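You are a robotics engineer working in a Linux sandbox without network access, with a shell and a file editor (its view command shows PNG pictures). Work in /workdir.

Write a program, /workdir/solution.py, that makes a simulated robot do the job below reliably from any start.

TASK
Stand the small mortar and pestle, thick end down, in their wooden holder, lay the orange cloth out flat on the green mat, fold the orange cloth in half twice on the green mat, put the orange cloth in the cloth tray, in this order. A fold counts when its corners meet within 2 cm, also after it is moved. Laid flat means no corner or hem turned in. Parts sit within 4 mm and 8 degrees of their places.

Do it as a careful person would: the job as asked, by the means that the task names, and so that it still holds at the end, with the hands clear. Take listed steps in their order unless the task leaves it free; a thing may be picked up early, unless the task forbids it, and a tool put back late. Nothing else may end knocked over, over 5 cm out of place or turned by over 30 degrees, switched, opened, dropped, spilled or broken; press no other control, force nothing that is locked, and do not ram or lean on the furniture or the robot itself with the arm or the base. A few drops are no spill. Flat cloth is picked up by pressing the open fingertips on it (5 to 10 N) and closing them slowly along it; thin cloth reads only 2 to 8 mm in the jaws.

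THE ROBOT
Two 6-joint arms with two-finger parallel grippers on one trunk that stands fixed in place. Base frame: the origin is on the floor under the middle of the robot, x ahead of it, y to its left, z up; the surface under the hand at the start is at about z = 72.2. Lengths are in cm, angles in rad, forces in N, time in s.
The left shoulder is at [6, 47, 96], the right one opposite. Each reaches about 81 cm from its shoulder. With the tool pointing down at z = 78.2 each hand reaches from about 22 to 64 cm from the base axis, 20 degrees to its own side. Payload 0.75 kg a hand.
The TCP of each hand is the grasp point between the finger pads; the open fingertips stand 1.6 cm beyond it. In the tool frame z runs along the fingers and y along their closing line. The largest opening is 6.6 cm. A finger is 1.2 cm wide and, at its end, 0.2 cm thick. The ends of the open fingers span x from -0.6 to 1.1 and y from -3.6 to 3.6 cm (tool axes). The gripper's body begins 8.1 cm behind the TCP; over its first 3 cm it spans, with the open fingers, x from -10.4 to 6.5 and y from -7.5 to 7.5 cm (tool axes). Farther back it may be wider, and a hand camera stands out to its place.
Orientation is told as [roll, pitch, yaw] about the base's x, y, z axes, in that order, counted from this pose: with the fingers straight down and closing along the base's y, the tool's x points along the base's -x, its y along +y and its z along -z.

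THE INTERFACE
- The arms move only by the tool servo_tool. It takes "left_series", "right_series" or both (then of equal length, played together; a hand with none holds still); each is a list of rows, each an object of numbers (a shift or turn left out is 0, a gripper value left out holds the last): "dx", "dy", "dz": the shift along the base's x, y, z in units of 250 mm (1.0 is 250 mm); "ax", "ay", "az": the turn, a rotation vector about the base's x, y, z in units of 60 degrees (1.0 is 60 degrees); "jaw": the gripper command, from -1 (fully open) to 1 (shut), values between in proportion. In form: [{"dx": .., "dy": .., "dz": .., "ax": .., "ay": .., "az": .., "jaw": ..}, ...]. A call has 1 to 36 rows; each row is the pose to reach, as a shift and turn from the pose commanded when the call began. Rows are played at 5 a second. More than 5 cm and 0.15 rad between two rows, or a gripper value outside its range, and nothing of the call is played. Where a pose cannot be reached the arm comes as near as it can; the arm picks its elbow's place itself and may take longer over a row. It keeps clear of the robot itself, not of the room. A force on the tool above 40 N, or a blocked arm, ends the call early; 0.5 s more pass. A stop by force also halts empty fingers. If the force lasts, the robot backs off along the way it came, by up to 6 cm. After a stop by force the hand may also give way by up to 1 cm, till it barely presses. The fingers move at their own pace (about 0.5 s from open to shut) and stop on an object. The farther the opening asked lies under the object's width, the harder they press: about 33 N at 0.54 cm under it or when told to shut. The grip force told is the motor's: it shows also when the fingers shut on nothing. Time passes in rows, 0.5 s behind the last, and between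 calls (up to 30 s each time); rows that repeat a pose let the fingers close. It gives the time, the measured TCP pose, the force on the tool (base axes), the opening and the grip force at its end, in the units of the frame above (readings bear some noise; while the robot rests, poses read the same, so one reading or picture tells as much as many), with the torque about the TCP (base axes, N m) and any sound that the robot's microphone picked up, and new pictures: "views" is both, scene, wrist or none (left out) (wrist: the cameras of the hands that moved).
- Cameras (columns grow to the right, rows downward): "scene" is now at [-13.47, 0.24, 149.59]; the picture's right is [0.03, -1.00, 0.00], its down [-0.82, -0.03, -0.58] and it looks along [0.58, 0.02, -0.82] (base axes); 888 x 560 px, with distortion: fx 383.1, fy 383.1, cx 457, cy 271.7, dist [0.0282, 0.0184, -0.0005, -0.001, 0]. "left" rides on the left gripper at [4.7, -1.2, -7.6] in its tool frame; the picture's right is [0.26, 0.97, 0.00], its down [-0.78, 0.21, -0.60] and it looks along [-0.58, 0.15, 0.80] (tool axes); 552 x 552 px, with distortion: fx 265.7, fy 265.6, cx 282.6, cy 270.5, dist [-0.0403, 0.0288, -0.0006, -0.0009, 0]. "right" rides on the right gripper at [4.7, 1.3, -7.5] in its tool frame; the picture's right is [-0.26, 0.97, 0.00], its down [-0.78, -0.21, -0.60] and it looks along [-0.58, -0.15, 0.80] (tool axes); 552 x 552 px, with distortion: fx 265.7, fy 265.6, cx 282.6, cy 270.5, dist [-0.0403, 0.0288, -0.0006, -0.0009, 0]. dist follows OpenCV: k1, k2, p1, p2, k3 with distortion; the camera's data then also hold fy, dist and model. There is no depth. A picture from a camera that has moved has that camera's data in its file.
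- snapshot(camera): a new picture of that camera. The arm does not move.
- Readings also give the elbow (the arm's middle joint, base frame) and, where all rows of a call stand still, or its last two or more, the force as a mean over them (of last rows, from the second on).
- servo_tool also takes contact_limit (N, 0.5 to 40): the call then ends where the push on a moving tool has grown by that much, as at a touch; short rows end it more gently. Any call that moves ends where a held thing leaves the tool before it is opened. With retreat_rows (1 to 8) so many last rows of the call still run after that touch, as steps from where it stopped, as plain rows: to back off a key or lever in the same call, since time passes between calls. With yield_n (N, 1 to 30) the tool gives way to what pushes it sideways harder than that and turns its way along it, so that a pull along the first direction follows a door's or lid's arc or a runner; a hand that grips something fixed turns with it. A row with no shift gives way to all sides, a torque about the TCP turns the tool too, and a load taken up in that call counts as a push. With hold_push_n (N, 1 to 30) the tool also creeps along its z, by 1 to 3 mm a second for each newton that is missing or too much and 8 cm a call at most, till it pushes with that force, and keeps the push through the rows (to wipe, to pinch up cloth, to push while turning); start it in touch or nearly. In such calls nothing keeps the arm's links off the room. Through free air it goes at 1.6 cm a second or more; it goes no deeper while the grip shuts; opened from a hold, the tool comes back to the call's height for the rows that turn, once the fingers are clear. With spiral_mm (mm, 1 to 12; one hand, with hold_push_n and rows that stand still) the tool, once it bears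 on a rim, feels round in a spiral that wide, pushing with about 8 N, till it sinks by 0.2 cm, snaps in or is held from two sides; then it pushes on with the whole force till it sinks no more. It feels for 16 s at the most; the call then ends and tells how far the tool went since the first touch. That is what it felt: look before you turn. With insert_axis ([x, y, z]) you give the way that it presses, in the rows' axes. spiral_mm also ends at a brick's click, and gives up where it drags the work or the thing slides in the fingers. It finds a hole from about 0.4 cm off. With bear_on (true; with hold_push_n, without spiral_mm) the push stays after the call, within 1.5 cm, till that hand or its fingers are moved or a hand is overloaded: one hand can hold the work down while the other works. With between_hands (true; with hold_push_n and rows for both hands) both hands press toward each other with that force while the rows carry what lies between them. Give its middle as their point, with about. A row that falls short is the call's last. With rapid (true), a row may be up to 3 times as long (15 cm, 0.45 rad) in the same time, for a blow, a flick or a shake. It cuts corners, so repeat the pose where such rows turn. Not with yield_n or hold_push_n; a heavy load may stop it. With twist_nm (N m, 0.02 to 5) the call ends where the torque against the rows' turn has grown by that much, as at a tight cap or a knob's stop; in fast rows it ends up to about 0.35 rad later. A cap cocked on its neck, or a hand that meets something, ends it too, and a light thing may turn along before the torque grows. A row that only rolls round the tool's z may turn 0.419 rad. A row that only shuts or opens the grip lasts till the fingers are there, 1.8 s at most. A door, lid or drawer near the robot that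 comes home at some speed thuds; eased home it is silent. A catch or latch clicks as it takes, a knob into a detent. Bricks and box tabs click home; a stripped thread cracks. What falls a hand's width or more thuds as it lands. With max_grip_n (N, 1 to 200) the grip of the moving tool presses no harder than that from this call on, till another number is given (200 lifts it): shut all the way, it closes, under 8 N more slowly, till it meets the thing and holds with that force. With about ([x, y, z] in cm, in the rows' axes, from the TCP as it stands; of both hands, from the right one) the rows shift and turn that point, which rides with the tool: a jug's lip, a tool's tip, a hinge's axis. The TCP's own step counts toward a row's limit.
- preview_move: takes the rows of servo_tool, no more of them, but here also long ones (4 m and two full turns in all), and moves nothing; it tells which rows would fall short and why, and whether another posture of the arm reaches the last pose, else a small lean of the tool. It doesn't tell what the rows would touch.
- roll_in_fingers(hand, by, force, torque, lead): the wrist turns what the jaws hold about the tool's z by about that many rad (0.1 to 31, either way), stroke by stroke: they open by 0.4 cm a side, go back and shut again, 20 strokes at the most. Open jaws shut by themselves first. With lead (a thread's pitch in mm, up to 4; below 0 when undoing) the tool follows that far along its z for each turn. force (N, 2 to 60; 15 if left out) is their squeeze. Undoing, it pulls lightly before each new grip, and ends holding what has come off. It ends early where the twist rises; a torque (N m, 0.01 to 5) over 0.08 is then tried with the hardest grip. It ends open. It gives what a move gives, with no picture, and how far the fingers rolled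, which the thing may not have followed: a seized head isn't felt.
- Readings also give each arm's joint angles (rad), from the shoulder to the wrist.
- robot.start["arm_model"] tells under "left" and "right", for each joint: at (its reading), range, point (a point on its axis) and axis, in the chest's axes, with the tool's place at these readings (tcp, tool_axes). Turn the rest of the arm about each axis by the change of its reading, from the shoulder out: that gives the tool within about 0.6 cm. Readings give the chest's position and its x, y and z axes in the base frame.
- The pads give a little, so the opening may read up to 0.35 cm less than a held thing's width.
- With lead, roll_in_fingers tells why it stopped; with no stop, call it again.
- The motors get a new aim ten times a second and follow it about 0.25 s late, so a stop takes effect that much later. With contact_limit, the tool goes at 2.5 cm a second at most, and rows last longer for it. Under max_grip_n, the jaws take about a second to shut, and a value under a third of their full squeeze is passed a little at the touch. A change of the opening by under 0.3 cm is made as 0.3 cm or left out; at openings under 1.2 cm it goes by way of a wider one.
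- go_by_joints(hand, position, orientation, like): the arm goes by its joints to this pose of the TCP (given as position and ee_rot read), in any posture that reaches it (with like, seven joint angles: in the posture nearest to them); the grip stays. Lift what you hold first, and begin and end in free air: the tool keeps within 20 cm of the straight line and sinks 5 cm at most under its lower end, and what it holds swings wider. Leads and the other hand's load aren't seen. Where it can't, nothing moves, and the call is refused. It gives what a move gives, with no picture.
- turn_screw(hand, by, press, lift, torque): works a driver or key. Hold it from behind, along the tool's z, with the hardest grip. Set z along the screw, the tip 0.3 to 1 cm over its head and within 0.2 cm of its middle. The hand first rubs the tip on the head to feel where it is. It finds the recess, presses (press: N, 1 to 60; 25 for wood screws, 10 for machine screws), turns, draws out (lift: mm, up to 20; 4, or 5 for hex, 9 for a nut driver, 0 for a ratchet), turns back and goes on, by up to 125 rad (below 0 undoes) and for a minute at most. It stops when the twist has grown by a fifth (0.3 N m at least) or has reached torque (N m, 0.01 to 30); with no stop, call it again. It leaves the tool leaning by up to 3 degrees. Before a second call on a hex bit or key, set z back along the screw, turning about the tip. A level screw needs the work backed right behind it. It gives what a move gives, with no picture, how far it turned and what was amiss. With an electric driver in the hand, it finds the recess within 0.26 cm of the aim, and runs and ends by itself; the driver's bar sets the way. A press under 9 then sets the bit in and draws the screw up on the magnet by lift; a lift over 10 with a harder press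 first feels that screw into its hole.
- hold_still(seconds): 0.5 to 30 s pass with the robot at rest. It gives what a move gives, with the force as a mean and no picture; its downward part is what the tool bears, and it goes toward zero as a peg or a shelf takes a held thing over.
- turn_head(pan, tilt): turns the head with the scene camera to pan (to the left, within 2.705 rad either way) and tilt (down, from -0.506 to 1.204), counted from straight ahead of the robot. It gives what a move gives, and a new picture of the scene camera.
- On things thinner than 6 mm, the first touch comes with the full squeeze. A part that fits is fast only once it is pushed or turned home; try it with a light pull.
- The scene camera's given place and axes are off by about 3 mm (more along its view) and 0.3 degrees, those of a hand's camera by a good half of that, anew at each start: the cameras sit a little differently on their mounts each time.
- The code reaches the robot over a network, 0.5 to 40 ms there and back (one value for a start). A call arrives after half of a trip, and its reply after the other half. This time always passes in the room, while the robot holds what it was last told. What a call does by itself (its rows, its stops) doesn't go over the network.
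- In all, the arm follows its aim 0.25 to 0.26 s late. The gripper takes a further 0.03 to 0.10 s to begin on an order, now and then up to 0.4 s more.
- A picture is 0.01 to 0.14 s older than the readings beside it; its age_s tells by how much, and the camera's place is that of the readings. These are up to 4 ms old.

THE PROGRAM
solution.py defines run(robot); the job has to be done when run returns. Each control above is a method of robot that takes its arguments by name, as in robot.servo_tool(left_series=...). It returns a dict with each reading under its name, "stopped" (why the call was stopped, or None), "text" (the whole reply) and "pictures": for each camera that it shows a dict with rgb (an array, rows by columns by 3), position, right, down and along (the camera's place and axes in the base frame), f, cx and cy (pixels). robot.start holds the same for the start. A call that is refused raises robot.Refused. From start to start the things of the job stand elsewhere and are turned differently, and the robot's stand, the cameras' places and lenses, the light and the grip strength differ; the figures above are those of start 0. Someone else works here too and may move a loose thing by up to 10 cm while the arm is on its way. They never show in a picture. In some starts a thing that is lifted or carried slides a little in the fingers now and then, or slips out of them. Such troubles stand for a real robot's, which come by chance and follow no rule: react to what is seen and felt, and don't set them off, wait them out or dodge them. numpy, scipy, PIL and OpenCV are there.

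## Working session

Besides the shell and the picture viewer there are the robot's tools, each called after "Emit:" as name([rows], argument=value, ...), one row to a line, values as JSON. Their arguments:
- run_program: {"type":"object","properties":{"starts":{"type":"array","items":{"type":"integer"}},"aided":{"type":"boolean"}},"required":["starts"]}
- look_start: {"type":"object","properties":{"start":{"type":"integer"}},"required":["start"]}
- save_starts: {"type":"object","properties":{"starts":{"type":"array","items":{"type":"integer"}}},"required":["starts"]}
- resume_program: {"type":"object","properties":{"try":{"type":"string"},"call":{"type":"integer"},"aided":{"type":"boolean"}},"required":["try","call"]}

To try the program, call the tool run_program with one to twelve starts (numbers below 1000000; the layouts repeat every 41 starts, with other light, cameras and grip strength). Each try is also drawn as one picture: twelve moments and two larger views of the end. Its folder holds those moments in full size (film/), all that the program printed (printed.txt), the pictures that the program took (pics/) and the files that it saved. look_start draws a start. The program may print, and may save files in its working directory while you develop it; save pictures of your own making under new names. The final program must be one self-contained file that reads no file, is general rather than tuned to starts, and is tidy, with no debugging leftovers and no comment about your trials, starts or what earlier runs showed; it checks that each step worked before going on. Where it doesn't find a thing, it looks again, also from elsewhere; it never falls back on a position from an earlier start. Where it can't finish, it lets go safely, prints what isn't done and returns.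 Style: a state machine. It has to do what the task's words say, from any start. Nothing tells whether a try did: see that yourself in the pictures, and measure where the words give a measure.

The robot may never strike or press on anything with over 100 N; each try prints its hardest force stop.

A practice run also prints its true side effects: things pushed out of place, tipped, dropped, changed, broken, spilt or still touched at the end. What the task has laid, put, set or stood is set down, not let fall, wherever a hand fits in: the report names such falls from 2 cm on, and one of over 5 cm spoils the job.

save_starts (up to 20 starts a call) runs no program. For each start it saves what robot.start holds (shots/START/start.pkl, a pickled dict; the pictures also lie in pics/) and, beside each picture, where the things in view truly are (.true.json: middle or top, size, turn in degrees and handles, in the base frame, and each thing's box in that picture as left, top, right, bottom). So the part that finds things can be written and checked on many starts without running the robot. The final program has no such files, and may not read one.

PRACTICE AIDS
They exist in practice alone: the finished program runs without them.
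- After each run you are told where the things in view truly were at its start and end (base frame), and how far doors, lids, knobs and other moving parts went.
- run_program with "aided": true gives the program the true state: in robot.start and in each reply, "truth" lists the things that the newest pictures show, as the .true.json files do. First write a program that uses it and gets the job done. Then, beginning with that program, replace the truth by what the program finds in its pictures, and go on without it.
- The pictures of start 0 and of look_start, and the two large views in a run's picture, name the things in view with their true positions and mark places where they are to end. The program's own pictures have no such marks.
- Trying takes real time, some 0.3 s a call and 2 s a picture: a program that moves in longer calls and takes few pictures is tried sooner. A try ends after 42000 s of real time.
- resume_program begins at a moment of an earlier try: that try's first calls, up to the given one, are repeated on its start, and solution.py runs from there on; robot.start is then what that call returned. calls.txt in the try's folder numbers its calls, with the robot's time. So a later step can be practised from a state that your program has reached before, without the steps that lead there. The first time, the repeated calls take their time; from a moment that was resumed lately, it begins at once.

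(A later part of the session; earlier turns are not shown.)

Emit:
run_program(starts=[6,7,8,11,12,13,14,15,16,17,18,19], aided=true)

```text
start 6: the program ran to its end; ended at 349 s after 241 calls; force stops 0; side effects: none; picture: runs/055_start6/film.png
truly, at the start (base frame, cm): small cream mortar middle [33.3, 34.3, 73.7], turned -107.0 degrees; small cream pestle middle [25.7, 46.7, 75.5], turned 114.0 degrees; orange cloth middle [46.1, 40.1, 74.2], its own corners [[52.3, 38.0, 72.2], [44.3, 33.7, 72.1], [43.5, 42.2, 75.4], [45.5, 54.4, 72.1]], 21% lying open; green mat top [41.5, 8.0, 72.2], turned -90.0 degrees; cloth tray top [45.0, -24.5, 72.4], turned -90.0 degrees; wooden mortar holder middle [28.0, -23.5, 73.7], turned -90.0 degrees; cloth tray middle [45.0, -24.5, 73.2], turned -90.0 degrees
truly, at the end (base frame, cm): small cream mortar middle [28.2, -19.3, 74.5], turned -116.0 degrees; small cream pestle middle [28.1, -28.4, 76.3], turned 118.0 degrees; orange cloth middle [42.8, 3.7, 72.8], its own corners [[37.9, -2.1, 72.3], [31.8, -10.5, 72.9], [50.0, -6.2, 72.3], [53.5, 19.5, 72.5]], 51% lying open; green mat top [41.5, 8.0, 72.2], turned -90.0 degrees; cloth tray top [45.0, -24.5, 72.4], turned -90.0 degrees; wooden mortar holder middle [28.2, -23.6, 73.7], turned -90.0 degrees; cloth tray middle [45.0, -24.5, 73.2], turned -90.0 degrees

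start 7: the program ran to its end; ended at 355 s after 262 calls; force stops 0; side effects: none; picture: runs/055_start7/film.png
truly, at the start (base frame, cm): small cream mortar middle [26.0, 38.3, 73.7], turned -70.0 degrees; small cream pestle middle [26.4, 50.8, 75.5], turned -6.0 degrees; orange cloth middle [48.7, 43.8, 74.2], its own corners [[54.7, 39.8, 72.1], [46.8, 34.9, 72.1], [44.1, 41.0, 77.0], [53.9, 55.8, 72.1]], 22% lying open; green mat top [41.5, 8.0, 72.2], turned -90.0 degrees; cloth tray top [45.0, -24.5, 72.4], turned -90.0 degrees; wooden mortar holder middle [28.0, -23.5, 73.7], turned -90.0 degrees; cloth tray middle [45.0, -24.5, 73.2], turned -90.0 degrees
truly, at the end (base frame, cm): small cream mortar middle [28.1, -19.2, 74.5], turned -64.0 degrees; small cream pestle middle [28.3, -28.2, 76.3], turned -3.0 degrees; orange cloth middle [40.7, 15.6, 72.8], its own corners [[23.6, 28.1, 72.3], [43.4, 22.2, 72.3], [51.2, -3.1, 72.3], [40.1, 11.9, 72.3]], 46% lying open; green mat top [41.5, 8.0, 72.2], turned -90.0 degrees; cloth tray top [45.0, -24.5, 72.4], turned -90.0 degrees; wooden mortar holder middle [28.2, -23.5, 73.7], turned -89.0 degrees; cloth tray middle [45.0, -24.5, 73.2], turned -90.0 degrees

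start 8: the program ran to its end; ended at 366 s after 291 calls; force stops 0; side effects: none; picture: runs/055_start8/film.png
truly, at the start (base frame, cm): small cream mortar middle [32.5, 35.2, 73.7], turned -96.0 degrees; small cream pestle middle [27.6, 46.5, 75.5], turned 39.0 degrees; orange cloth middle [47.3, 43.9, 74.1], its own corners [[53.7, 40.7, 72.5], [46.0, 34.6, 72.1], [45.0, 45.0, 78.5], [51.3, 57.1, 72.2]], 22% lying open; green mat top [41.5, 8.0, 72.2], turned -90.0 degrees; cloth tray top [45.0, -24.5, 72.4], turned -90.0 degrees; wooden mortar holder middle [28.0, -23.5, 73.7], turned -90.0 degrees; cloth tray middle [45.0, -24.5, 73.2], turned -90.0 degrees
truly, at the end (base frame, cm): small cream mortar middle [28.3, -19.6, 74.5], turned -92.0 degrees; small cream pestle middle [28.4, -28.7, 76.3], turned 31.0 degrees; orange cloth middle [40.9, 7.0, 72.6], its own corners [[42.1, -4.3, 72.4], [31.3, -11.0, 73.9], [26.4, 14.2, 72.3], [46.4, 21.1, 72.8]], 73% lying open; green mat top [41.5, 8.0, 72.2], turned -90.0 degrees; cloth tray top [45.0, -24.5, 72.4], turned -90.0 degrees; cloth tray middle [45.0, -24.5, 73.2], turned -90.0 degrees; leaflet middle [76.1, 11.0, 85.3], turned 90.0 degrees; wooden mortar holder middle [28.4, -23.8, 73.7], turned -90.0 degrees; brass foil cassette middle [86.5, -18.5, 74.9], turned 90.0 degrees; brass foil cassette middle [86.5, -26.0, 74.9], turned 90.0 degrees; red divergence slit slide middle [95.5, -14.5, 75.9], turned 90.0 degrees; white scatter slit slide middle [95.5, -17.7, 75.9], turned 90.0 degrees; yellow attenuator slide middle [95.5, -20.9, 75.9], turned 90.0 degrees

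start 11: the program ran to its end; ended at 380 s after 252 calls; force stops 0; side effects: none; picture: runs/055_start11/film.png
truly, at the start (base frame, cm): small cream mortar middle [26.0, 36.5, 73.7], turned -98.0 degrees; small cream pestle middle [34.3, 55.0, 75.5], turned -49.0 degrees; orange cloth middle [47.7, 42.7, 74.0], its own corners [[52.3, 38.8, 72.2], [43.6, 35.4, 72.1], [51.7, 35.9, 77.2], [53.9, 51.6, 72.1]], 26% lying open; green mat top [41.5, 8.0, 72.2], turned -90.0 degrees; cloth tray top [45.0, -24.5, 72.4], turned -90.0 degrees; wooden mortar holder middle [28.0, -23.5, 73.7], turned -90.0 degrees; cloth tray middle [45.0, -24.5, 73.2], turned -90.0 degrees
truly, at the end (base frame, cm): small cream mortar middle [28.1, -19.3, 74.5], turned -92.0 degrees; small cream pestle middle [28.4, -28.2, 76.3], turned -60.0 degrees; orange cloth middle [42.2, 6.2, 72.5], its own corners [[39.2, -6.1, 72.9], [29.1, -9.2, 72.6], [29.4, 21.7, 72.3], [48.1, 19.7, 72.5]], 71% lying open; green mat top [41.5, 8.0, 72.2], turned -90.0 degrees; cloth tray top [45.0, -24.5, 72.4], turned -90.0 degrees; wooden mortar holder middle [28.2, -23.4, 73.7], turned -89.0 degrees; cloth tray middle [45.0, -24.5, 73.2], turned -90.0 degrees

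start 12: the program ran to its end; ended at 322 s after 241 calls; force stops 0; side effects: none; picture: runs/055_start12/film.png
truly, at the start (base frame, cm): small cream mortar middle [22.4, 29.6, 73.7], turned -96.0 degrees; small cream pestle middle [24.2, 36.1, 75.5], turned -118.0 degrees; orange cloth middle [38.6, 37.3, 73.8], its own corners [[44.8, 34.3, 72.4], [36.8, 30.4, 72.1], [47.1, 38.0, 73.1], [42.5, 49.9, 72.2]], 25% lying open; green mat top [36.5, 3.0, 72.2], turned -90.0 degrees; cloth tray top [40.0, -29.5, 72.4], turned -90.0 degrees; wooden mortar holder middle [23.0, -28.5, 73.7], turned -90.0 degrees; cloth tray middle [40.0, -29.5, 73.2], turned -90.0 degrees
truly, at the end (base frame, cm): small cream mortar middle [23.0, -24.4, 74.5], turned -72.0 degrees; small cream pestle middle [23.1, -33.4, 76.3], turned -118.0 degrees; orange cloth middle [45.0, 4.7, 72.8], its own corners [[44.0, -3.6, 72.3], [48.3, -14.6, 73.2], [36.8, 13.4, 72.3], [42.8, 22.8, 72.6]], 47% lying open; green mat top [36.5, 3.0, 72.2], turned -90.0 degrees; cloth tray top [40.0, -29.5, 72.4], turned -90.0 degrees; wooden mortar holder middle [23.2, -28.6, 73.7], turned -89.0 degrees; cloth tray middle [40.0, -29.5, 73.2], turned -90.0 degrees

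start 13: the program ran to its end; ended at 415 s after 281 calls; force stops 0; side effects: none; picture: runs/055_start13/film.png
truly, at the start (base frame, cm): small cream mortar middle [28.1, 38.0, 73.7], turned -101.0 degrees; small cream pestle middle [28.9, 46.3, 75.5], turned 32.0 degrees; orange cloth middle [46.5, 43.6, 74.1], its own corners [[53.2, 41.7, 72.1], [46.2, 34.4, 72.1], [47.3, 39.5, 78.2], [44.9, 57.1, 72.1]], 23% lying open; green mat top [41.5, 8.0, 72.2], turned -90.0 degrees; cloth tray top [45.0, -24.5, 72.4], turned -90.0 degrees; wooden mortar holder middle [28.0, -23.5, 73.7], turned -90.0 degrees; cloth tray middle [45.0, -24.5, 73.2], turned -90.0 degrees
truly, at the end (base frame, cm): small cream mortar middle [28.2, -19.2, 74.5], turned -103.0 degrees; small cream pestle middle [28.1, -28.3, 76.3], turned 31.0 degrees; orange cloth middle [42.0, 1.8, 73.1], its own corners [[49.7, 9.3, 73.8], [51.5, 3.1, 73.1], [36.0, -13.9, 72.1], [28.2, -2.8, 74.8]], 43% lying open; green mat top [41.5, 8.0, 72.2], turned -90.0 degrees; cloth tray top [45.0, -24.5, 72.4], turned -90.0 degrees; wooden mortar holder middle [28.1, -23.5, 73.7], turned -91.0 degrees; cloth tray middle [45.0, -24.5, 73.2], turned -90.0 degrees

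start 14: the program ran to its end; ended at 355 s after 241 calls; force stops 0; side effects: none; picture: runs/055_start14/film.png
truly, at the start (base frame, cm): small cream mortar middle [25.1, 22.6, 73.7], turned -112.0 degrees; small cream pestle middle [26.8, 36.7, 75.5], turned 151.0 degrees; orange cloth middle [39.9, 27.1, 74.1], its own corners [[46.4, 26.9, 72.1], [46.1, 20.7, 72.1], [32.7, 24.3, 72.1], [40.7, 40.9, 72.2]], 23% lying open; green mat top [36.5, -7.0, 72.2], turned -90.0 degrees; cloth tray top [40.0, -39.5, 72.4], turned -90.0 degrees; leaflet middle [71.1, -4.0, 85.3], turned 90.0 degrees; cloth tray middle [40.0, -39.5, 73.2], turned -90.0 degrees; wooden mortar holder middle [23.0, -38.5, 73.7], turned -90.0 degrees
truly, at the end (base frame, cm): small cream mortar middle [23.0, -34.0, 74.5], turned -124.0 degrees; small cream pestle middle [23.2, -42.9, 76.3], turned -176.0 degrees; orange cloth middle [40.3, 0.8, 72.9], its own corners [[35.8, 11.6, 73.1], [29.9, -15.1, 72.8], [43.3, 7.2, 73.9], [49.4, 15.2, 72.1]], 52% lying open; green mat top [36.5, -7.0, 72.2], turned -90.0 degrees; cloth tray top [40.0, -39.5, 72.4], turned -90.0 degrees; wooden mortar holder middle [23.1, -38.2, 73.7], turned -90.0 degrees; cloth tray middle [40.0, -39.5, 73.2], turned -90.0 degrees

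start 15: the program ran to its end; ended at 427 s after 267 calls; force stops 0; side effects: none; picture: runs/055_start15/film.png
truly, at the start (base frame, cm): small cream mortar middle [32.1, 30.8, 73.7], turned -106.0 degrees; small cream pestle middle [32.1, 43.8, 75.5], turned -51.0 degrees; orange cloth middle [45.2, 36.4, 74.3], its own corners [[51.0, 33.8, 72.1], [41.7, 29.6, 72.1], [41.5, 34.0, 79.6], [49.8, 49.9, 72.1]], 22% lying open; green mat top [41.5, 3.0, 72.2], turned -90.0 degrees; cloth tray top [45.0, -29.5, 72.4], turned -90.0 degrees; wooden mortar holder middle [28.0, -28.5, 73.7], turned -90.0 degrees
truly, at the end (base frame, cm): small cream mortar middle [28.2, -24.6, 74.5], turned -118.0 degrees; small cream pestle middle [28.2, -33.6, 76.3], turned -51.0 degrees; orange cloth middle [41.9, 0.4, 72.4], its own corners [[26.1, -15.3, 72.3], [57.8, -15.2, 72.3], [57.4, 15.6, 73.0], [27.1, 15.0, 72.3]], 99% lying open; green mat top [41.5, 3.0, 72.2], turned -90.0 degrees; cloth tray top [45.0, -29.5, 72.4], turned -90.0 degrees; wooden mortar holder middle [28.1, -28.8, 73.7], turned -90.0 degrees; cloth tray middle [45.0, -29.5, 73.2], turned -90.0 degrees

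start 16: the program ran to its end; ended at 399 s after 266 calls; force stops 0; side effects: none; picture: runs/055_start16/film.png
truly, at the start (base frame, cm): small cream mortar middle [24.8, 31.3, 73.7], turned -21.0 degrees; small cream pestle middle [26.2, 41.0, 75.5], turned 66.0 degrees; orange cloth middle [40.8, 33.9, 74.3], its own corners [[47.3, 31.9, 72.1], [40.1, 25.5, 72.1], [39.6, 29.5, 78.6], [41.8, 47.0, 72.2]], 22% lying open; green mat top [36.5, -2.0, 72.2], turned -90.0 degrees; cloth tray top [40.0, -34.5, 72.4], turned -90.0 degrees
truly, at the end (base frame, cm): small cream mortar middle [22.6, -29.5, 74.5], turned -21.0 degrees; small cream pestle middle [22.8, -38.5, 76.3], turned 90.0 degrees; orange cloth middle [40.0, 1.4, 72.3], its own corners [[55.6, -14.4, 72.3], [55.8, 16.2, 73.0], [24.5, 17.3, 72.3], [24.7, -13.1, 73.5]], 99% lying open; green mat top [36.5, -2.0, 72.2], turned -90.0 degrees; cloth tray top [40.0, -34.5, 72.4], turned -90.0 degrees; wooden mortar holder middle [22.8, -33.6, 73.7], turned -90.0 degrees; cloth tray middle [40.0, -34.5, 73.2], turned -90.0 degrees

start 17: the program ran to its end; ended at 232 s after 198 calls; force stops 0; side effects: none; picture: runs/055_start17/film.png
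truly, at the start (base frame, cm): small cream mortar middle [29.1, 37.8, 73.7], turned -100.0 degrees; small cream pestle middle [25.2, 54.1, 75.5], turned -85.0 degrees; orange cloth middle [40.6, 41.1, 74.1], its own corners [[46.8, 39.7, 73.5], [39.7, 32.9, 72.1], [35.5, 37.2, 75.1], [46.0, 52.9, 72.1]], 20% lying open; green mat top [41.5, 8.0, 72.2], turned -90.0 degrees; cloth tray top [45.0, -24.5, 72.4], turned -90.0 degrees; wooden mortar holder middle [28.0, -23.5, 73.7], turned -90.0 degrees; cloth tray middle [45.0, -24.5, 73.2], turned -90.0 degrees
truly, at the end (base frame, cm): small cream mortar middle [28.4, -19.2, 74.5], turned -96.0 degrees; small cream pestle middle [28.2, -28.4, 76.3], turned -85.0 degrees; orange cloth middle [45.5, 19.0, 73.4], its own corners [[37.3, 10.2, 72.3], [51.9, 1.5, 72.3], [35.6, 18.0, 72.3], [42.7, 37.9, 72.8]], 40% lying open; green mat top [41.5, 8.0, 72.2], turned -90.0 degrees; cloth tray top [45.0, -24.5, 72.4], turned -90.0 degrees; wooden mortar holder middle [28.3, -23.5, 73.7], turned -91.0 degrees; cloth tray middle [45.0, -24.5, 73.2], turned -90.0 degrees

start 18: the program ran to its end; ended at 288 s after 259 calls; force stops 0; side effects: none; picture: runs/055_start18/film.png
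truly, at the start (base frame, cm): small cream mortar middle [25.4, 37.5, 73.7], turned -101.0 degrees; small cream pestle middle [34.4, 40.6, 75.5], turned -80.0 degrees; orange cloth middle [45.5, 44.4, 74.1], its own corners [[50.1, 38.9, 72.1], [41.6, 37.5, 72.1], [41.4, 41.5, 75.8], [53.2, 55.1, 72.1]], 20% lying open; green mat top [41.5, 8.0, 72.2], turned -90.0 degrees; cloth tray top [45.0, -24.5, 72.4], turned -90.0 degrees; wooden mortar holder middle [28.0, -23.5, 73.7], turned -90.0 degrees; cloth tray middle [45.0, -24.5, 73.2], turned -90.0 degrees
truly, at the end (base frame, cm): small cream mortar middle [28.2, -19.4, 74.5], turned -104.0 degrees; small cream pestle middle [28.3, -28.3, 76.3], turned -89.0 degrees; orange cloth middle [42.5, 21.1, 73.3], its own corners [[31.1, 15.1, 72.4], [48.8, 3.4, 72.7], [42.0, 16.1, 73.9], [41.8, 40.4, 72.4]], 39% lying open; green mat top [41.5, 8.0, 72.2], turned -90.0 degrees; cloth tray top [45.0, -24.5, 72.4], turned -90.0 degrees; wooden mortar holder middle [28.2, -23.6, 73.7], turned -90.0 degrees; cloth tray middle [45.0, -24.5, 73.2], turned -90.0 degrees

start 19: the program ran to its end; ended at 274 s after 215 calls; force stops 0; side effects: none; picture: runs/055_start19/film.png
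truly, at the start (base frame, cm): small cream mortar middle [31.7, 38.6, 73.7], turned -101.0 degrees; small cream pestle middle [24.6, 43.0, 75.5], turned 28.0 degrees; orange cloth middle [49.9, 42.3, 74.0], its own corners [[54.8, 37.2, 72.1], [45.3, 35.6, 72.1], [49.2, 44.4, 76.5], [55.6, 54.3, 72.1]], 24% lying open; green mat top [41.5, 8.0, 72.2], turned -90.0 degrees; cloth tray top [45.0, -24.5, 72.4], turned -90.0 degrees; wooden mortar holder middle [28.0, -23.5, 73.7], turned -90.0 degrees; cloth tray middle [45.0, -24.5, 73.2], turned -90.0 degrees
truly, at the end (base frame, cm): small cream mortar middle [28.4, -19.0, 74.5], turned -94.0 degrees; small cream pestle middle [28.4, -28.0, 76.3], turned 31.0 degrees; orange cloth middle [43.5, 19.1, 73.0], its own corners [[43.3, 9.2, 72.4], [47.0, 1.0, 73.6], [34.6, 18.6, 73.0], [37.6, 36.1, 72.1]], 43% lying open; green mat top [41.5, 8.0, 72.2], turned -90.0 degrees; cloth tray top [45.0, -24.5, 72.4], turned -90.0 degrees; cloth tray middle [45.0, -24.5, 73.2], turned -90.0 degrees; wooden mortar holder middle [28.4, -23.3, 73.7], turned -89.0 degrees; leaflet middle [76.1, 11.0, 85.3], turned 90.0 degrees
```

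```bash
cd /workdir; ls; wc -l src/*.py; dev/lg '055*' "TROUB|STOP|checkpoint (draw|spread|fold)|Error|TEXT [^e]" 160 | head -250
```

```text
__pycache__
dev
pics
runs
shots
solution.py
src
start0
  391 src/10_core.py
  207 src/20_mat.py
   97 src/30_bench.py
  219 src/40_pieces.py
  112 src/45_stand.py
   91 src/50_cloth.py
  217 src/60_handle.py
  342 src/80_job.py
 1676 total
== 055_start11
[163 t=195 r=213] checkpoint draw_out
[175 t=222 r=291] checkpoint spread
[188 t=250 r=388] checkpoint spread
[194 t=262 r=412] checkpoint spread
[201 t=278 r=449] STOPPED stopped in row 4 left hand: the held thing left the tool; the commanded pose is now the measured one
[201 t=278 r=449] TROUBLE the cloth is not in the fingers
[205 t=284 r=454] checkpoint spread
[212 t=301 r=487] TROUBLE the cloth is not in the fingers
[216 t=307 r=497] checkpoint spread
[222 t=319 r=520] checkpoint spread
[235 t=346 r=576] checkpoint spread
[241 t=358 r=595] checkpoint spread
[248 t=374 r=627] STOPPED stopped in row 4 right hand: the held thing left the tool; the commanded pose is now the measured one
[248 t=374 r=627] TROUBLE the cloth is not in the fingers
[252 t=380 r=634] checkpoint spread
== 055_start12
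[44 t=50 r=70] TEXT left hand would fall short: row 2, 3 row 2: the arm would meet the robot's body; short by 4.2 cm and 0.0 rad; another posture of the arm rea
[181 t=202 r=214] checkpoint draw_out
[193 t=234 r=302] checkpoint spread
[199 t=247 r=330] checkpoint spread
[205 t=258 r=351] checkpoint spread
[211 t=268 r=374] checkpoint spread
[217 t=279 r=393] checkpoint spread
[223 t=290 r=411] checkpoint spread
[229 t=300 r=427] checkpoint spread
[235 t=311 r=442] checkpoint spread
[241 t=322 r=458] checkpoint spread
== 055_start13
[69 t=86 r=110] TROUBLE the mortar is not where it was
[214 t=250 r=272] checkpoint draw_out
[226 t=279 r=366] checkpoint spread
[239 t=311 r=469] checkpoint spread
[245 t=325 r=494] checkpoint spread
[251 t=339 r=520] checkpoint spread
[257 t=354 r=545] checkpoint spread
[263 t=368 r=569] checkpoint spread
[263 t=368 r=569] checkpoint draw_out
[275 t=400 r=632] checkpoint spread
[281 t=415 r=657] checkpoint spread
== 055_start14
[132 t=160 r=176] TEXT right hand would fall short: row 5 row 5: the arm would meet the robot's body; short by 3.0 cm and 0.0 rad; another posture of the arm re
[169 t=197 r=212] checkpoint draw_out
[172 t=204 r=217] TROUBLE the cloth is not where it was
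[177 t=212 r=225] checkpoint draw_out
[180 t=219 r=231] TROUBLE the cloth is not where it was
[185 t=227 r=239] checkpoint draw_out
[188 t=234 r=244] TROUBLE the cloth is not where it was
[193 t=242 r=252] checkpoint draw_out
[196 t=249 r=257] TROUBLE the cloth is not where it was
[201 t=256 r=265] checkpoint draw_out
[204 t=264 r=271] TROUBLE the cloth is not where it was
[209 t=271 r=278] checkpoint draw_out
[223 t=309 r=395] checkpoint spread
[229 t=324 r=427] checkpoint spread
[235 t=340 r=457] checkpoint spread
[241 t=355 r=482] checkpoint spread
== 055_start15
[168 t=197 r=217] checkpoint draw_out
[180 t=227 r=301] checkpoint spread
[186 t=241 r=337] checkpoint spread
[199 t=274 r=429] checkpoint spread
[205 t=289 r=458] checkpoint spread
[218 t=319 r=521] checkpoint spread
[224 t=334 r=546] checkpoint spread
[237 t=365 r=606] checkpoint spread
[243 t=380 r=628] checkpoint fold_once
[250 t=391 r=648] STOPPED stopped in row 4 left hand: the held thing left the tool; the commanded pose is now the measured one
[250 t=391 r=648] TROUBLE the cloth is not in the fingers
[254 t=397 r=655] checkpoint spread
[267 t=427 r=706] checkpoint spread
== 055_start16
[175 t=198 r=227] checkpoint draw_out
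[187 t=232 r=320] checkpoint spread
[193 t=244 r=349] checkpoint spread
[206 t=275 r=444] checkpoint spread
[213 t=292 r=481] STOPPED stopped in row 3 right hand: the held thing left the tool; the commanded pose is now the measured one
[213 t=292 r=481] TROUBLE the cloth is not in the fingers
[217 t=297 r=488] checkpoint spread
[224 t=310 r=513] TROUBLE the cloth is not in the fingers
[228 t=315 r=522] checkpoint spread
[241 t=342 r=588] checkpoint spread
[247 t=358 r=612] checkpoint spread
[253 t=372 r=635] checkpoint spread
[266 t=399 r=686] checkpoint spread
== 055_start17
[170 t=194 r=222] checkpoint draw_out
[182 t=224 r=316] checkpoint spread
[182 t=224 r=316] TROUBLE the hands cannot slide the cloth from where it lies
[185 t=226 r=320] checkpoint spread
[185 t=226 r=320] TROUBLE the hands cannot slide the cloth from where it lies
[188 t=228 r=323] checkpoint spread
[188 t=228 r=324] TROUBLE the hands cannot slide the cloth from where it lies
[191 t=229 r=327] checkpoint spread
[191 t=229 r=327] TROUBLE the hands cannot slide the cloth from where it lies
[194 t=231 r=330] checkpoint spread
[194 t=231 r=330] TROUBLE the hands cannot slide the cloth from where it lies
[197 t=232 r=333] checkpoint spread
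[197 t=232 r=333] TROUBLE the hands cannot slide the cloth from where it lies
== 055_start18
[47 t=52 r=74] TROUBLE the mortar is not where it was
[234 t=254 r=285] checkpoint draw_out
[246 t=281 r=369] checkpoint spread
[246 t=281 r=369] TROUBLE the hands cannot slide the cloth from where it lies
[249 t=283 r=373] checkpoint spread
[249 t=283 r=373] TROUBLE the hands cannot slide the cloth from where it lies
[252 t=285 r=376] checkpoint spread
[252 t=285 r=376] TROUBLE the hands cannot slide the cloth from where it lies
[255 t=286 r=379] checkpoint spread
[255 t=286 r=379] TROUBLE the hands cannot slide the cloth from where it lies
[258 t=288 r=382] checkpoint spread
[258 t=288 r=382] TROUBLE the hands cannot slide the cloth from where it lies
== 055_start19
[170 t=191 r=210] checkpoint draw_out
[182 t=223 r=307] checkpoint spread
[184 t=227 r=311] TROUBLE the cloth is not where it was
[188 t=232 r=316] checkpoint spread
[190 t=237 r=320] TROUBLE the cloth is not where it was
[194 t=242 r=325] checkpoint spread
[196 t=246 r=329] TROUBLE the cloth is not where it was
[200 t=251 r=335] checkpoint spread
[202 t=255 r=338] TROUBLE the cloth is not where it was
[206 t=261 r=344] checkpoint spread
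[208 t=265 r=347] TROUBLE the cloth is not where it was
[212 t=270 r=353] checkpoint spread
[214 t=274 r=357] TROUBLE the cloth is not where it was
== 055_start6
[169 t=193 r=220] checkpoint draw_out
[181 t=226 r=313] checkpoint spread
[187 t=240 r=346] checkpoint spread
[193 t=251 r=368] checkpoint spread
[200 t=267 r=425] STOPPED stopped in row 5 right hand: the held thing left the tool; the commanded pose is now the measured one
[200 t=267 r=425] TROUBLE the cloth is not in the fingers
[204 t=273 r=433] checkpoint spread
[217 t=304 r=516] checkpoint spread
[223 t=316 r=540] checkpoint spread
[229 t=328 r=559] checkpoint spread
[235 t=338 r=574] checkpoint spread
[241 t=349 r=588] checkpoint spread
== 055_start7
[84 t=101 r=121] STOPPED stopped in row 9 right hand: the held thing left the tool; the commanded pose is now the measured one
[84 t=101 r=121] TROUBLE the mortar slipped out of the fingers
[196 t=221 r=249] checkpoint draw_out
[202 t=237 r=297] TROUBLE the cloth is not in the fingers
[206 t=241 r=303] checkpoint draw_out
[218 t=272 r=388] checkpoint spread
[218 t=272 r=388] checkpoint draw_out
[230 t=302 r=459] checkpoint spread
[237 t=314 r=483] STOPPED stopped in row 4 left hand: the held thing left the tool; the commanded pose is now the measured one
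[237 t=314 r=483] TROUBLE the cloth is not in the fingers
[241 t=319 r=490] checkpoint spread
[248 t=334 r=522] STOPPED stopped in row 4 left hand: the held thing left the tool; the commanded pose is now the measured one
[248 t=334 r=522] TROUBLE the cloth is not in the fingers
[252 t=340 r=528] checkpoint spread
[258 t=353 r=550] checkpoint spread
[258 t=353 r=550] TROUBLE the hands cannot slide the cloth from where it lies
[261 t=355 r=553] checkpoint spread
[261 t=355 r=553] TROUBLE the hands cannot slide the cloth from where it lies
== 055_start8
[80 t=97 r=117] STOPPED stopped in row 10 right hand: the held thing left the tool; the commanded pose is now the measured one
[80 t=97 r=117] TROUBLE the mortar slipped out of the fingers
[229 t=258 r=282] checkpoint draw_out
[241 t=292 r=390] checkpoint spread
[247 t=306 r=418] checkpoint spread
[253 t=317 r=439] checkpoint spread
[259 t=327 r=454] checkpoint spread
[262 t=331 r=458] TROUBLE the cloth is not where it was
[266 t=336 r=463] checkpoint spread
[269 t=340 r=467] TROUBLE the cloth is not where it was
[273 t=345 r=473] checkpoint spread
[276 t=348 r=476] TROUBLE the cloth is not where it was
[280 t=353 r=481] checkpoint spread
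[283 t=357 r=485] TROUBLE the cloth is not where it was
[287 t=362 r=490] checkpoint spread
[290 t=366 r=494] TROUBLE the cloth is not where it was
```

```bash
cd /workdir; cat src/80_job.py
```

```text
# ---------------------------------------------------------------- the job

CALIBRATION_STATIONS = (((28, 2, 100, 0.1, 0.0), (30, 30, 99, -0.7, 0.0)),
                        ((40, 6, 98, -1.7, 0.0), (44, 32, 88, -1.9, 0.0)),
                        ((30, 0, 88, -0.2, 0.3), (28, 30, 87, -0.6, 0.25)))
SEARCH_STATIONS = np.array([(x, y) for y in (37, 12, -12, -37) for x in (-13, -1, 10)], float)
HEAP_TOP = 80.0


class Job:
    """The state machine: each state is a method that returns the next state."""

    def __init__(self, robot):
        self.rig = Rig(robot)
        self.bench = None
        self.outline = None
        self.last_held = []
        self.places = {}

    @property
    def unseated(self):
        return [piece for piece in PIECES if piece not in self.bench.seated]

    def set_up(self):
        """Finds the mat and calibrates both arms on it."""
        rig = self.rig
        withdraw(rig)
        for pan, tilt in ((0.05, 0.85), (0.15, 0.95), (-0.05, 0.75)):
            rig.robot.turn_head(pan=pan, tilt=tilt)
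            mat = find_mat(rig.look("scene"))
            if mat is not None:
                break
        else:
            raise Trouble("the mat is not in sight")
        calibration = Calibration(rig, mat)
        for hands in (HANDS, HANDS[::-1]):
            for stations in CALIBRATION_STATIONS:
                goals = {}
                for hand, (x, y, z, yaw, lean) in zip(hands, stations):
                    xy = x, mat[1] / 2 + y * SIDE[hand]
                    goals[hand] = pose(xy, z, yaw * SIDE[hand], lean * rig.arms[hand].outward(xy))
                travel(rig, goals)
                rig.wait(0.5)
                for hand in HANDS:
                    calibration.add(hand, rig.look(hand))
        if calibration.fit() > 1.0:
            raise Trouble("the hands' pictures of the mat do not agree")
        self.bench = Bench(calibration.mat)
        return self.survey

    def find_fixture(self, name, finder, half, top):
        """Looks for the holder or the tray with the head, and failing that with the right hand."""
        withdraw(self.rig)
        found = finder(self.rig.look("scene"), self.bench)
        for ahead in (-10, 0, 8):
            if found is None:
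                travel(self.rig, {"right": pose(self.bench.mat[:2] + (ahead, -30), 96, 0.26)})
                found = finder(self.rig.look("right"), self.bench)
        if found is None:
            raise Trouble(f"the {name} is not in sight")
        self.bench.boxes[name] = (*found, half, top)

    def survey(self):
        """Notes where the holder, the tray and the cloth are."""
        self.find_fixture("holder", find_holder, HOLDER_HALF, HOLDER_TOP)
        self.find_fixture("tray", find_tray, TRAY_HALF, TRAY_RIM)
        middle, size, angle = cv2.minAreaRect(self.see_cloth().astype(np.float32))
        self.bench.boxes["cloth"] = (middle, np.radians(angle), np.divide(size, 2), HEAP_TOP)
        return self.find_piece

    def note(self, piece, foot, axis):
        self.places[piece] = foot, axis
        self.bench.boxes[piece.name] = piece.box(foot, axis)

    def locate(self, piece):
        """Looks for a piece where it was last, then all over the table, till it has been seen from close by."""
        last = [self.bench.boxes[piece.name][0]] if piece in self.places else []
        for xy in last + list(self.bench.mat[:2] + SEARCH_STATIONS):
            for _ in range(3):
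                found = spot_pieces(views_round(self.rig, xy), self.bench, xy)
                for each in found.keys() & self.unseated:
                    self.note(each, *found[each])
                if piece not in found:
                    break
                looked_at, xy = xy, self.bench.boxes[piece.name][0]
                if norm(xy - looked_at) < 3.5:
                    return found[piece]
        raise Trouble(f"the {piece.name} is not in sight")

    def find_piece(self):
        """Finds the next piece, and the other one so that the fingers can keep clear of it."""
        if not self.unseated:
            return self.judge_cloth
        for other in self.unseated[1:]:
            if other not in self.places:
                self.locate(other)
        foot, axis = self.locate(self.unseated[0])
        handy = axis[2] > 0.99 and foot[1] < RELAY[1] + 5 and not self.bench.covers("holder", foot, 1)
        return self.seat_piece if handy else self.relay_piece

    def take_piece(self, hand, foot, axis):
        """Picks the next piece up and brings it above a place; returns the poses of both ends, or None."""
        rig, bench, piece = self.rig, self.bench, self.unseated[0]
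        withdraw(rig, [OTHER[hand]])
        ends = plan_transfer(rig, bench, hand, piece, self.places[piece], (foot, axis))
        if ends:
            pick, put = ends
            put[:3] += tool_axes(put) @ pick_up(rig, bench, hand, piece, self.places[piece], pick)
            del bench.boxes[piece.name]
            try:
                convey(rig, bench, hand, piece, put, put[2] - bench.floor(foot))
            finally:
                self.note(piece, foot + (rig.arms[hand].measured() - put)[:3] * (1, 1, 0), axis)
        return ends

    def relay_piece(self):
        """Stands the piece on the mat between the hands; a fallen pestle may have to be turned there first."""
        piece = self.unseated[0]
        relay = max((RELAY + (ahead, 0, 0) for ahead in (0, 7, -3)),
                    key=lambda spot: min(7, *(self.bench.gap(other.name, spot) for other in PIECES if other is not piece)))
        hands = sorted(HANDS, key=lambda hand: -SIDE[hand] * self.places[piece][0][1])
        for foot, axis in [(relay, UP)] + [(relay + piece.radius * UP, axis) for axis in [LYING[0], LYING[-2]] * (piece is PESTLE)]:
            for hand in hands:
                ends = self.take_piece(hand, foot, axis)
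                if ends:
                    set_down(self.rig, hand, ends[1], 0.0)
                    let_go(self.rig, hand, piece.opening)
                    return self.find_piece
        raise Trouble(f"no hand can take the {piece.name} where it is")

    def see_seat(self, piece, reach):
        """Where the right hand's camera sees a seat, or None if it isn't near where it should be."""
        score, seen = find_circle(self.rig.look("right"), self.bench.seat(piece), reach, self.bench.circle_at(piece))
        return seen if score > 0.4 + 0.15 * reach else None

    def seat_piece(self):
        rig, bench, piece = self.rig, self.bench, self.unseated[0]
        travel(rig, {"right": lookout("right", bench.seat(piece))})
        seen = self.see_seat(piece, 2.0)
        if seen is None:
            return self.survey
        bench.seat_seen(piece, seen)
        source = self.places[piece]
        ends = self.take_piece("right", bench.seat(piece), UP)
        if not ends:
            return self.relay_piece
        pick, put = ends
        rim = piece.seat_circle[1]
        in_place = self.see_seat(PESTLE if piece is MORTAR else MORTAR, 0.6) is not None
        if in_place and set_down(rig, "right", put, rim) < max(rim - 0.5, 1.7):
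            let_go(rig, "right", piece.opening)
            return self.check_seat
        convey(rig, bench, "right", piece, pick, pick[2] - source[0][2])
        set_down(rig, "right", pick, 0.0)
        let_go(rig, "right", piece.opening)
        self.note(piece, *source)
        return self.find_piece

    def check_seat(self):
        piece = self.unseated[0]
        seen = seated_at(views_round(self.rig, self.bench.seat(piece)), self.bench, piece)
        if seen is not None:
            self.bench.seat_seen(piece, seen)
            self.bench.seated.add(piece)
        return self.find_piece

    def see_cloth(self, z=MAT_Z + LAYER):
        withdraw(self.rig)
        self.outline = cloth_outline(self.rig.look("scene"), self.bench, z=z)
        if self.outline is None:
            raise Trouble("the cloth is not in sight")
        return self.outline

    def lane(self):
        """The y on which the cloth is laid and folded: on the mat, and near the robot's middle."""
        return np.clip(0.0, self.bench.mat[1] - 4, self.bench.mat[1] + 4)

    def judge_cloth(self):
        outline = self.see_cloth()
        if area_of(outline) > 0.9 * CLOTH_SIDE ** 2:
            corners = rectangle_of(outline)
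            if side_lengths(corners).min() > CLOTH_SIDE - 1 and depth_inside(outline, corners).min() > -1.2:
                return self.fold_once
        return self.spread if self.last_held and area_of(outline) > 0.36 * CLOTH_SIDE ** 2 else self.draw_out

    def draw_out(self):
        """Hangs the cloth from one tip and draws it out across the mat."""
        rig, bench, outline = self.rig, self.bench, self.outline
        angles = inner_angles(outline)
        behind = np.mean(self.last_held, 0) if self.last_held else outline.mean(0)
        choices = []
        for i in tips_of(outline):
            for way in (1, -1):
                along = unit(outline[(i + 16 * way) % len(outline)] - outline[i])
                pinch = Pinch("left", outline[i], along, -way * left_of(along), 2, 2.0, inset_at(angles[i], 2.0))
                if pinch.fits(rig, bench):
                    choices.append((4 * angles[i] - norm(outline[i] - behind) + 3 * pinch.lean + along[1], pinch))
        if not choices:
            raise Trouble("no tip of the cloth is within reach")
        pinch = min(choices, key=lambda choice: choice[0])[1]
        aim_at_tips(rig, bench, [pinch])
        take_hems(rig, [pinch])
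        start = np.array([41.0, max(bench.mat[1] - 17, -14.0)])
        above = (pinch.spot + start) / 2
        carry(rig, {"left": [raised(pinch.closing(0.0), 4), pose(0.6 * pinch.spot + 0.4 * above, 95, -0.6)]})
        carry(rig, {"left": [pose(above, 113, -0.3), pose(start, 113, 0.0)]}, speed=18)
        carry(rig, {"left": [pose(start + (0, gone), MAT_Z + 1.2 + left, 0.0) for gone, left in laying_curve(46, 38)]})
        self.last_held = [rig.arms["left"].goal[:2]]
        drop_hems(rig, ["left"], left_of(AHEAD), pinch.bite)
        return self.judge_cloth

    def spread(self):
        """Hangs the cloth from both ends of the side that looks most like a hem, and lays it on the mat."""
        rig, bench = self.rig, self.bench

        def doubt(side):
            ends, angles, bulge = side
            extra = norm(ends[1] - ends[0]) - CLOTH_SIDE
            same = len(self.last_held) == 2 and all(norm(ends - held).min() < 6 for held in self.last_held)
            return max(-0.1 * extra, 0.15 * extra) + 0.8 * np.abs(angles - 1.6).sum() + 0.4 * bulge + 2 * same

        side = min(straight_sides(self.outline), key=doubt, default=None)
        if side is None or doubt(side) > 3.5:
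            return self.draw_out
        ends, angles, _ = side
        out = -left_of(unit(ends[1] - ends[0]))
        pinches = side_pinches(rig, bench, ends, 1.5, 1.8, inset_at(angles, 1.8))
        if pinches is None:
            middle = self.outline.mean(0)
            facing, hem_x = (np.pi, NEAR_HEM_X + 1.5) if out[0] < 0.35 else (0.0, 52.0)
            angle = wrap(facing - bearing(out))
            slide(rig, bench, self.outline, middle, (hem_x, self.lane() + 3) - turned(ends.mean(0) - middle, angle), angle)
            self.last_held = self.last_held[:1]
            return self.judge_cloth
        aim_at_tips(rig, bench, pinches)
        take_hems(rig, pinches)
        angle = wrap(-bearing(out), np.pi)
        middle = (pinches[0].spot + pinches[1].spot) / 2

        def through(stations):
            return {pinch.hand: [pinch.posed(xy + turned(pinch.spot - middle, share * angle), z,
                                             lean * np.sign(out[0]), share * angle) for xy, z, lean, share in stations]
                    for pinch in pinches}

        centre = np.array([34.0, self.lane()])
        start = np.array([max(21.0, bench.mat[0] - MAT_HALF[0] + 1), self.lane()])
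        run = NEAR_HEM_X + CLOTH_SIDE - pinches[0].bite - start[0] + np.clip(bench.mat[0] - 38, 0, 1)
        carry(rig, through([(middle - out, MAT_Z + 4, 0, 0), ((middle + centre) / 2, 92, 0, 0.5)]))
        carry(rig, through([(centre, 106, 0, 1), (start, 104, 0, 1)]))
        carry(rig, through([(start + (gone, 0), MAT_Z + 1.1 + left, 0.3 * gone / run, 1)
                            for gone, left in laying_curve(run, 28)]))
        self.last_held = [rig.arms[hand].goal[:2] for hand in HANDS]
        drop_hems(rig, HANDS, AHEAD, pinches[0].bite)
        return self.judge_cloth

    def line_up(self):
        """Slides the flat or once folded cloth till its long sides run ahead from the near hem's place."""
        for _ in range(4):
            corners = rectangle_of(self.outline)
            lengths, angle = side_lengths(corners), -bearing(forward_of(corners))
            if lengths[0] < 0.8 * lengths[1]:
                angle += np.pi / 2
            goal = np.array([NEAR_HEM_X + 0.7 + lengths.max() / 2, self.lane()])
            off = corners.mean(0) - goal
            if abs(angle) < 0.08 and corners[:, 0].min() > NEAR_HEM_X and off[0] < 1.2 and abs(off[1]) < 2:
                return corners
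            slide(self.rig, self.bench, self.outline, corners.mean(0), goal, angle)
            self.see_cloth()
        raise Trouble("the cloth does not slide into place")

    def fold(self, layers, bite, inset, extra):
        """Takes the near hem over to the far one."""
        rig, bench = self.rig, self.bench
        corners = self.line_up()
        ahead = forward_of(corners)
        pinches = side_pinches(rig, bench, corners[[3, 0]], layers, bite, [inset] * 2)
        if pinches is None:
            raise Trouble("the near hem is out of reach")
        aim_at_tips(rig, bench, pinches)
        take_hems(rig, pinches)
        run, top = CLOTH_SIDE - 2 * bite, MAT_Z + layers * LAYER
        origins = [pinch.spot - 9.5 * ahead for pinch in pinches]

        def through(stations):
            return {pinch.hand: [pinch.posed(origin + ahead * gone, top + height, tilt) for gone, height, tilt in stations]
                    for pinch, origin in zip(pinches, origins)}

        carry(rig, through([(9.5, 2.0, -0.05), (8.5, 5.0, 0.0), (4.0, 9.0, 0.0), (5.0, 9.8, 0.0)]), speed=8)
        if layers > 1 and left_behind(rig.look("left"), pinches[0], rig.arms["left"].goal):
            raise Trouble("a layer of the cloth stayed behind")
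        carry(rig, through([(2.5 + 0.33 * run, 11.5, 0.0), (2.5 + 0.48 * run, 12.3, 0.0), (2.5 + 0.7 * run, 10.2, 0.0)]), speed=12)
        targets = np.array([tip_near(rig.look(pinch.hand), bench, corner - (6.2 + bite) * ahead)
                            for pinch, corner in zip(pinches, corners[[2, 1]])])
        aside = (targets - [pinch.tip for pinch in pinches]) @ left_of(ahead)
        aside = aside[0] if layers > 1 else aside.mean()
        origins = [pinch.hem + left_of(ahead) * aside + ahead * ((target + pinch.tip - 2 * pinch.hem) @ ahead - bite + extra)
                   for pinch, target in zip(pinches, targets)]
        carry(rig, through([(-2.2, 4.2, 0.35), (-0.3, 0.7, 0.5)]), speed=10)
        rig.settle(HANDS, 0.25)
        for pinch in pinches:
            rig.look(pinch.hand)
        slip_out(rig, HANDS, ahead, bite + 0.8)
        for pinch in pinches:
            rig.look(pinch.hand)

    def fold_once(self):
        self.fold(1, 1.8, 1.4, 0.0)
        self.see_cloth()
        return self.fold_again

    def fold_again(self):
        self.fold(2, 2.6, 2.2, 0.8)
        corners = rectangle_of(self.see_cloth())
        ahead = forward_of(corners)
        iron(self.rig, "left", corners[2] - 7.5 * ahead - 2 * left_of(ahead), ahead)
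        self.see_cloth()
        return self.put_in_tray

    def put_in_tray(self):
        """Turns the packet's fold toward the tray and draws the packet over the rim by it."""
        rig, bench = self.rig, self.bench
        tray, _, half, rim = bench.boxes["tray"]
        corners = rectangle_of(self.outline)
        twirl(rig, corners.mean(0), np.array([min(tray[0], 41.0), min(-1.0, tray[1] + half[1] + 14)]),
              np.pi / 2 + 0.15 - bearing(forward_of(corners)))
        corners = rectangle_of(self.see_cloth())
        along = unit(corners[1] - corners[0])
        start = astride(rig, "right", corners[:2].mean(0) + left_of(along), along, MAT_Z + 2 * LAYER)
        touch_down(rig, {"right": start}, FULL_OPENING)
        work_fingers(rig, {"right": lambda opening: start}, 0.0, 6.0)
        rig.look("right")

        def at(aside, z):
            return astride(rig, "right", tray + (0, aside), AHEAD, z)

        carry(rig, {"right": [start + pose(-left_of(along), 2.1), at(half[1] + 3, rim + 2)]}, speed=8)
        carry(rig, {"right": [at(-4.5, rim + 1.5), at(-6.5, rim + 0.5), at(-6.5, TRAY_FLOOR + 0.9)]}, speed=8)
        work_fingers(rig, {"right": lambda opening: at(-6.5, TRAY_FLOOR + 0.6)}, FULL_OPENING, SLIDE_FORCE)
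        self.see_cloth()
        return None
```

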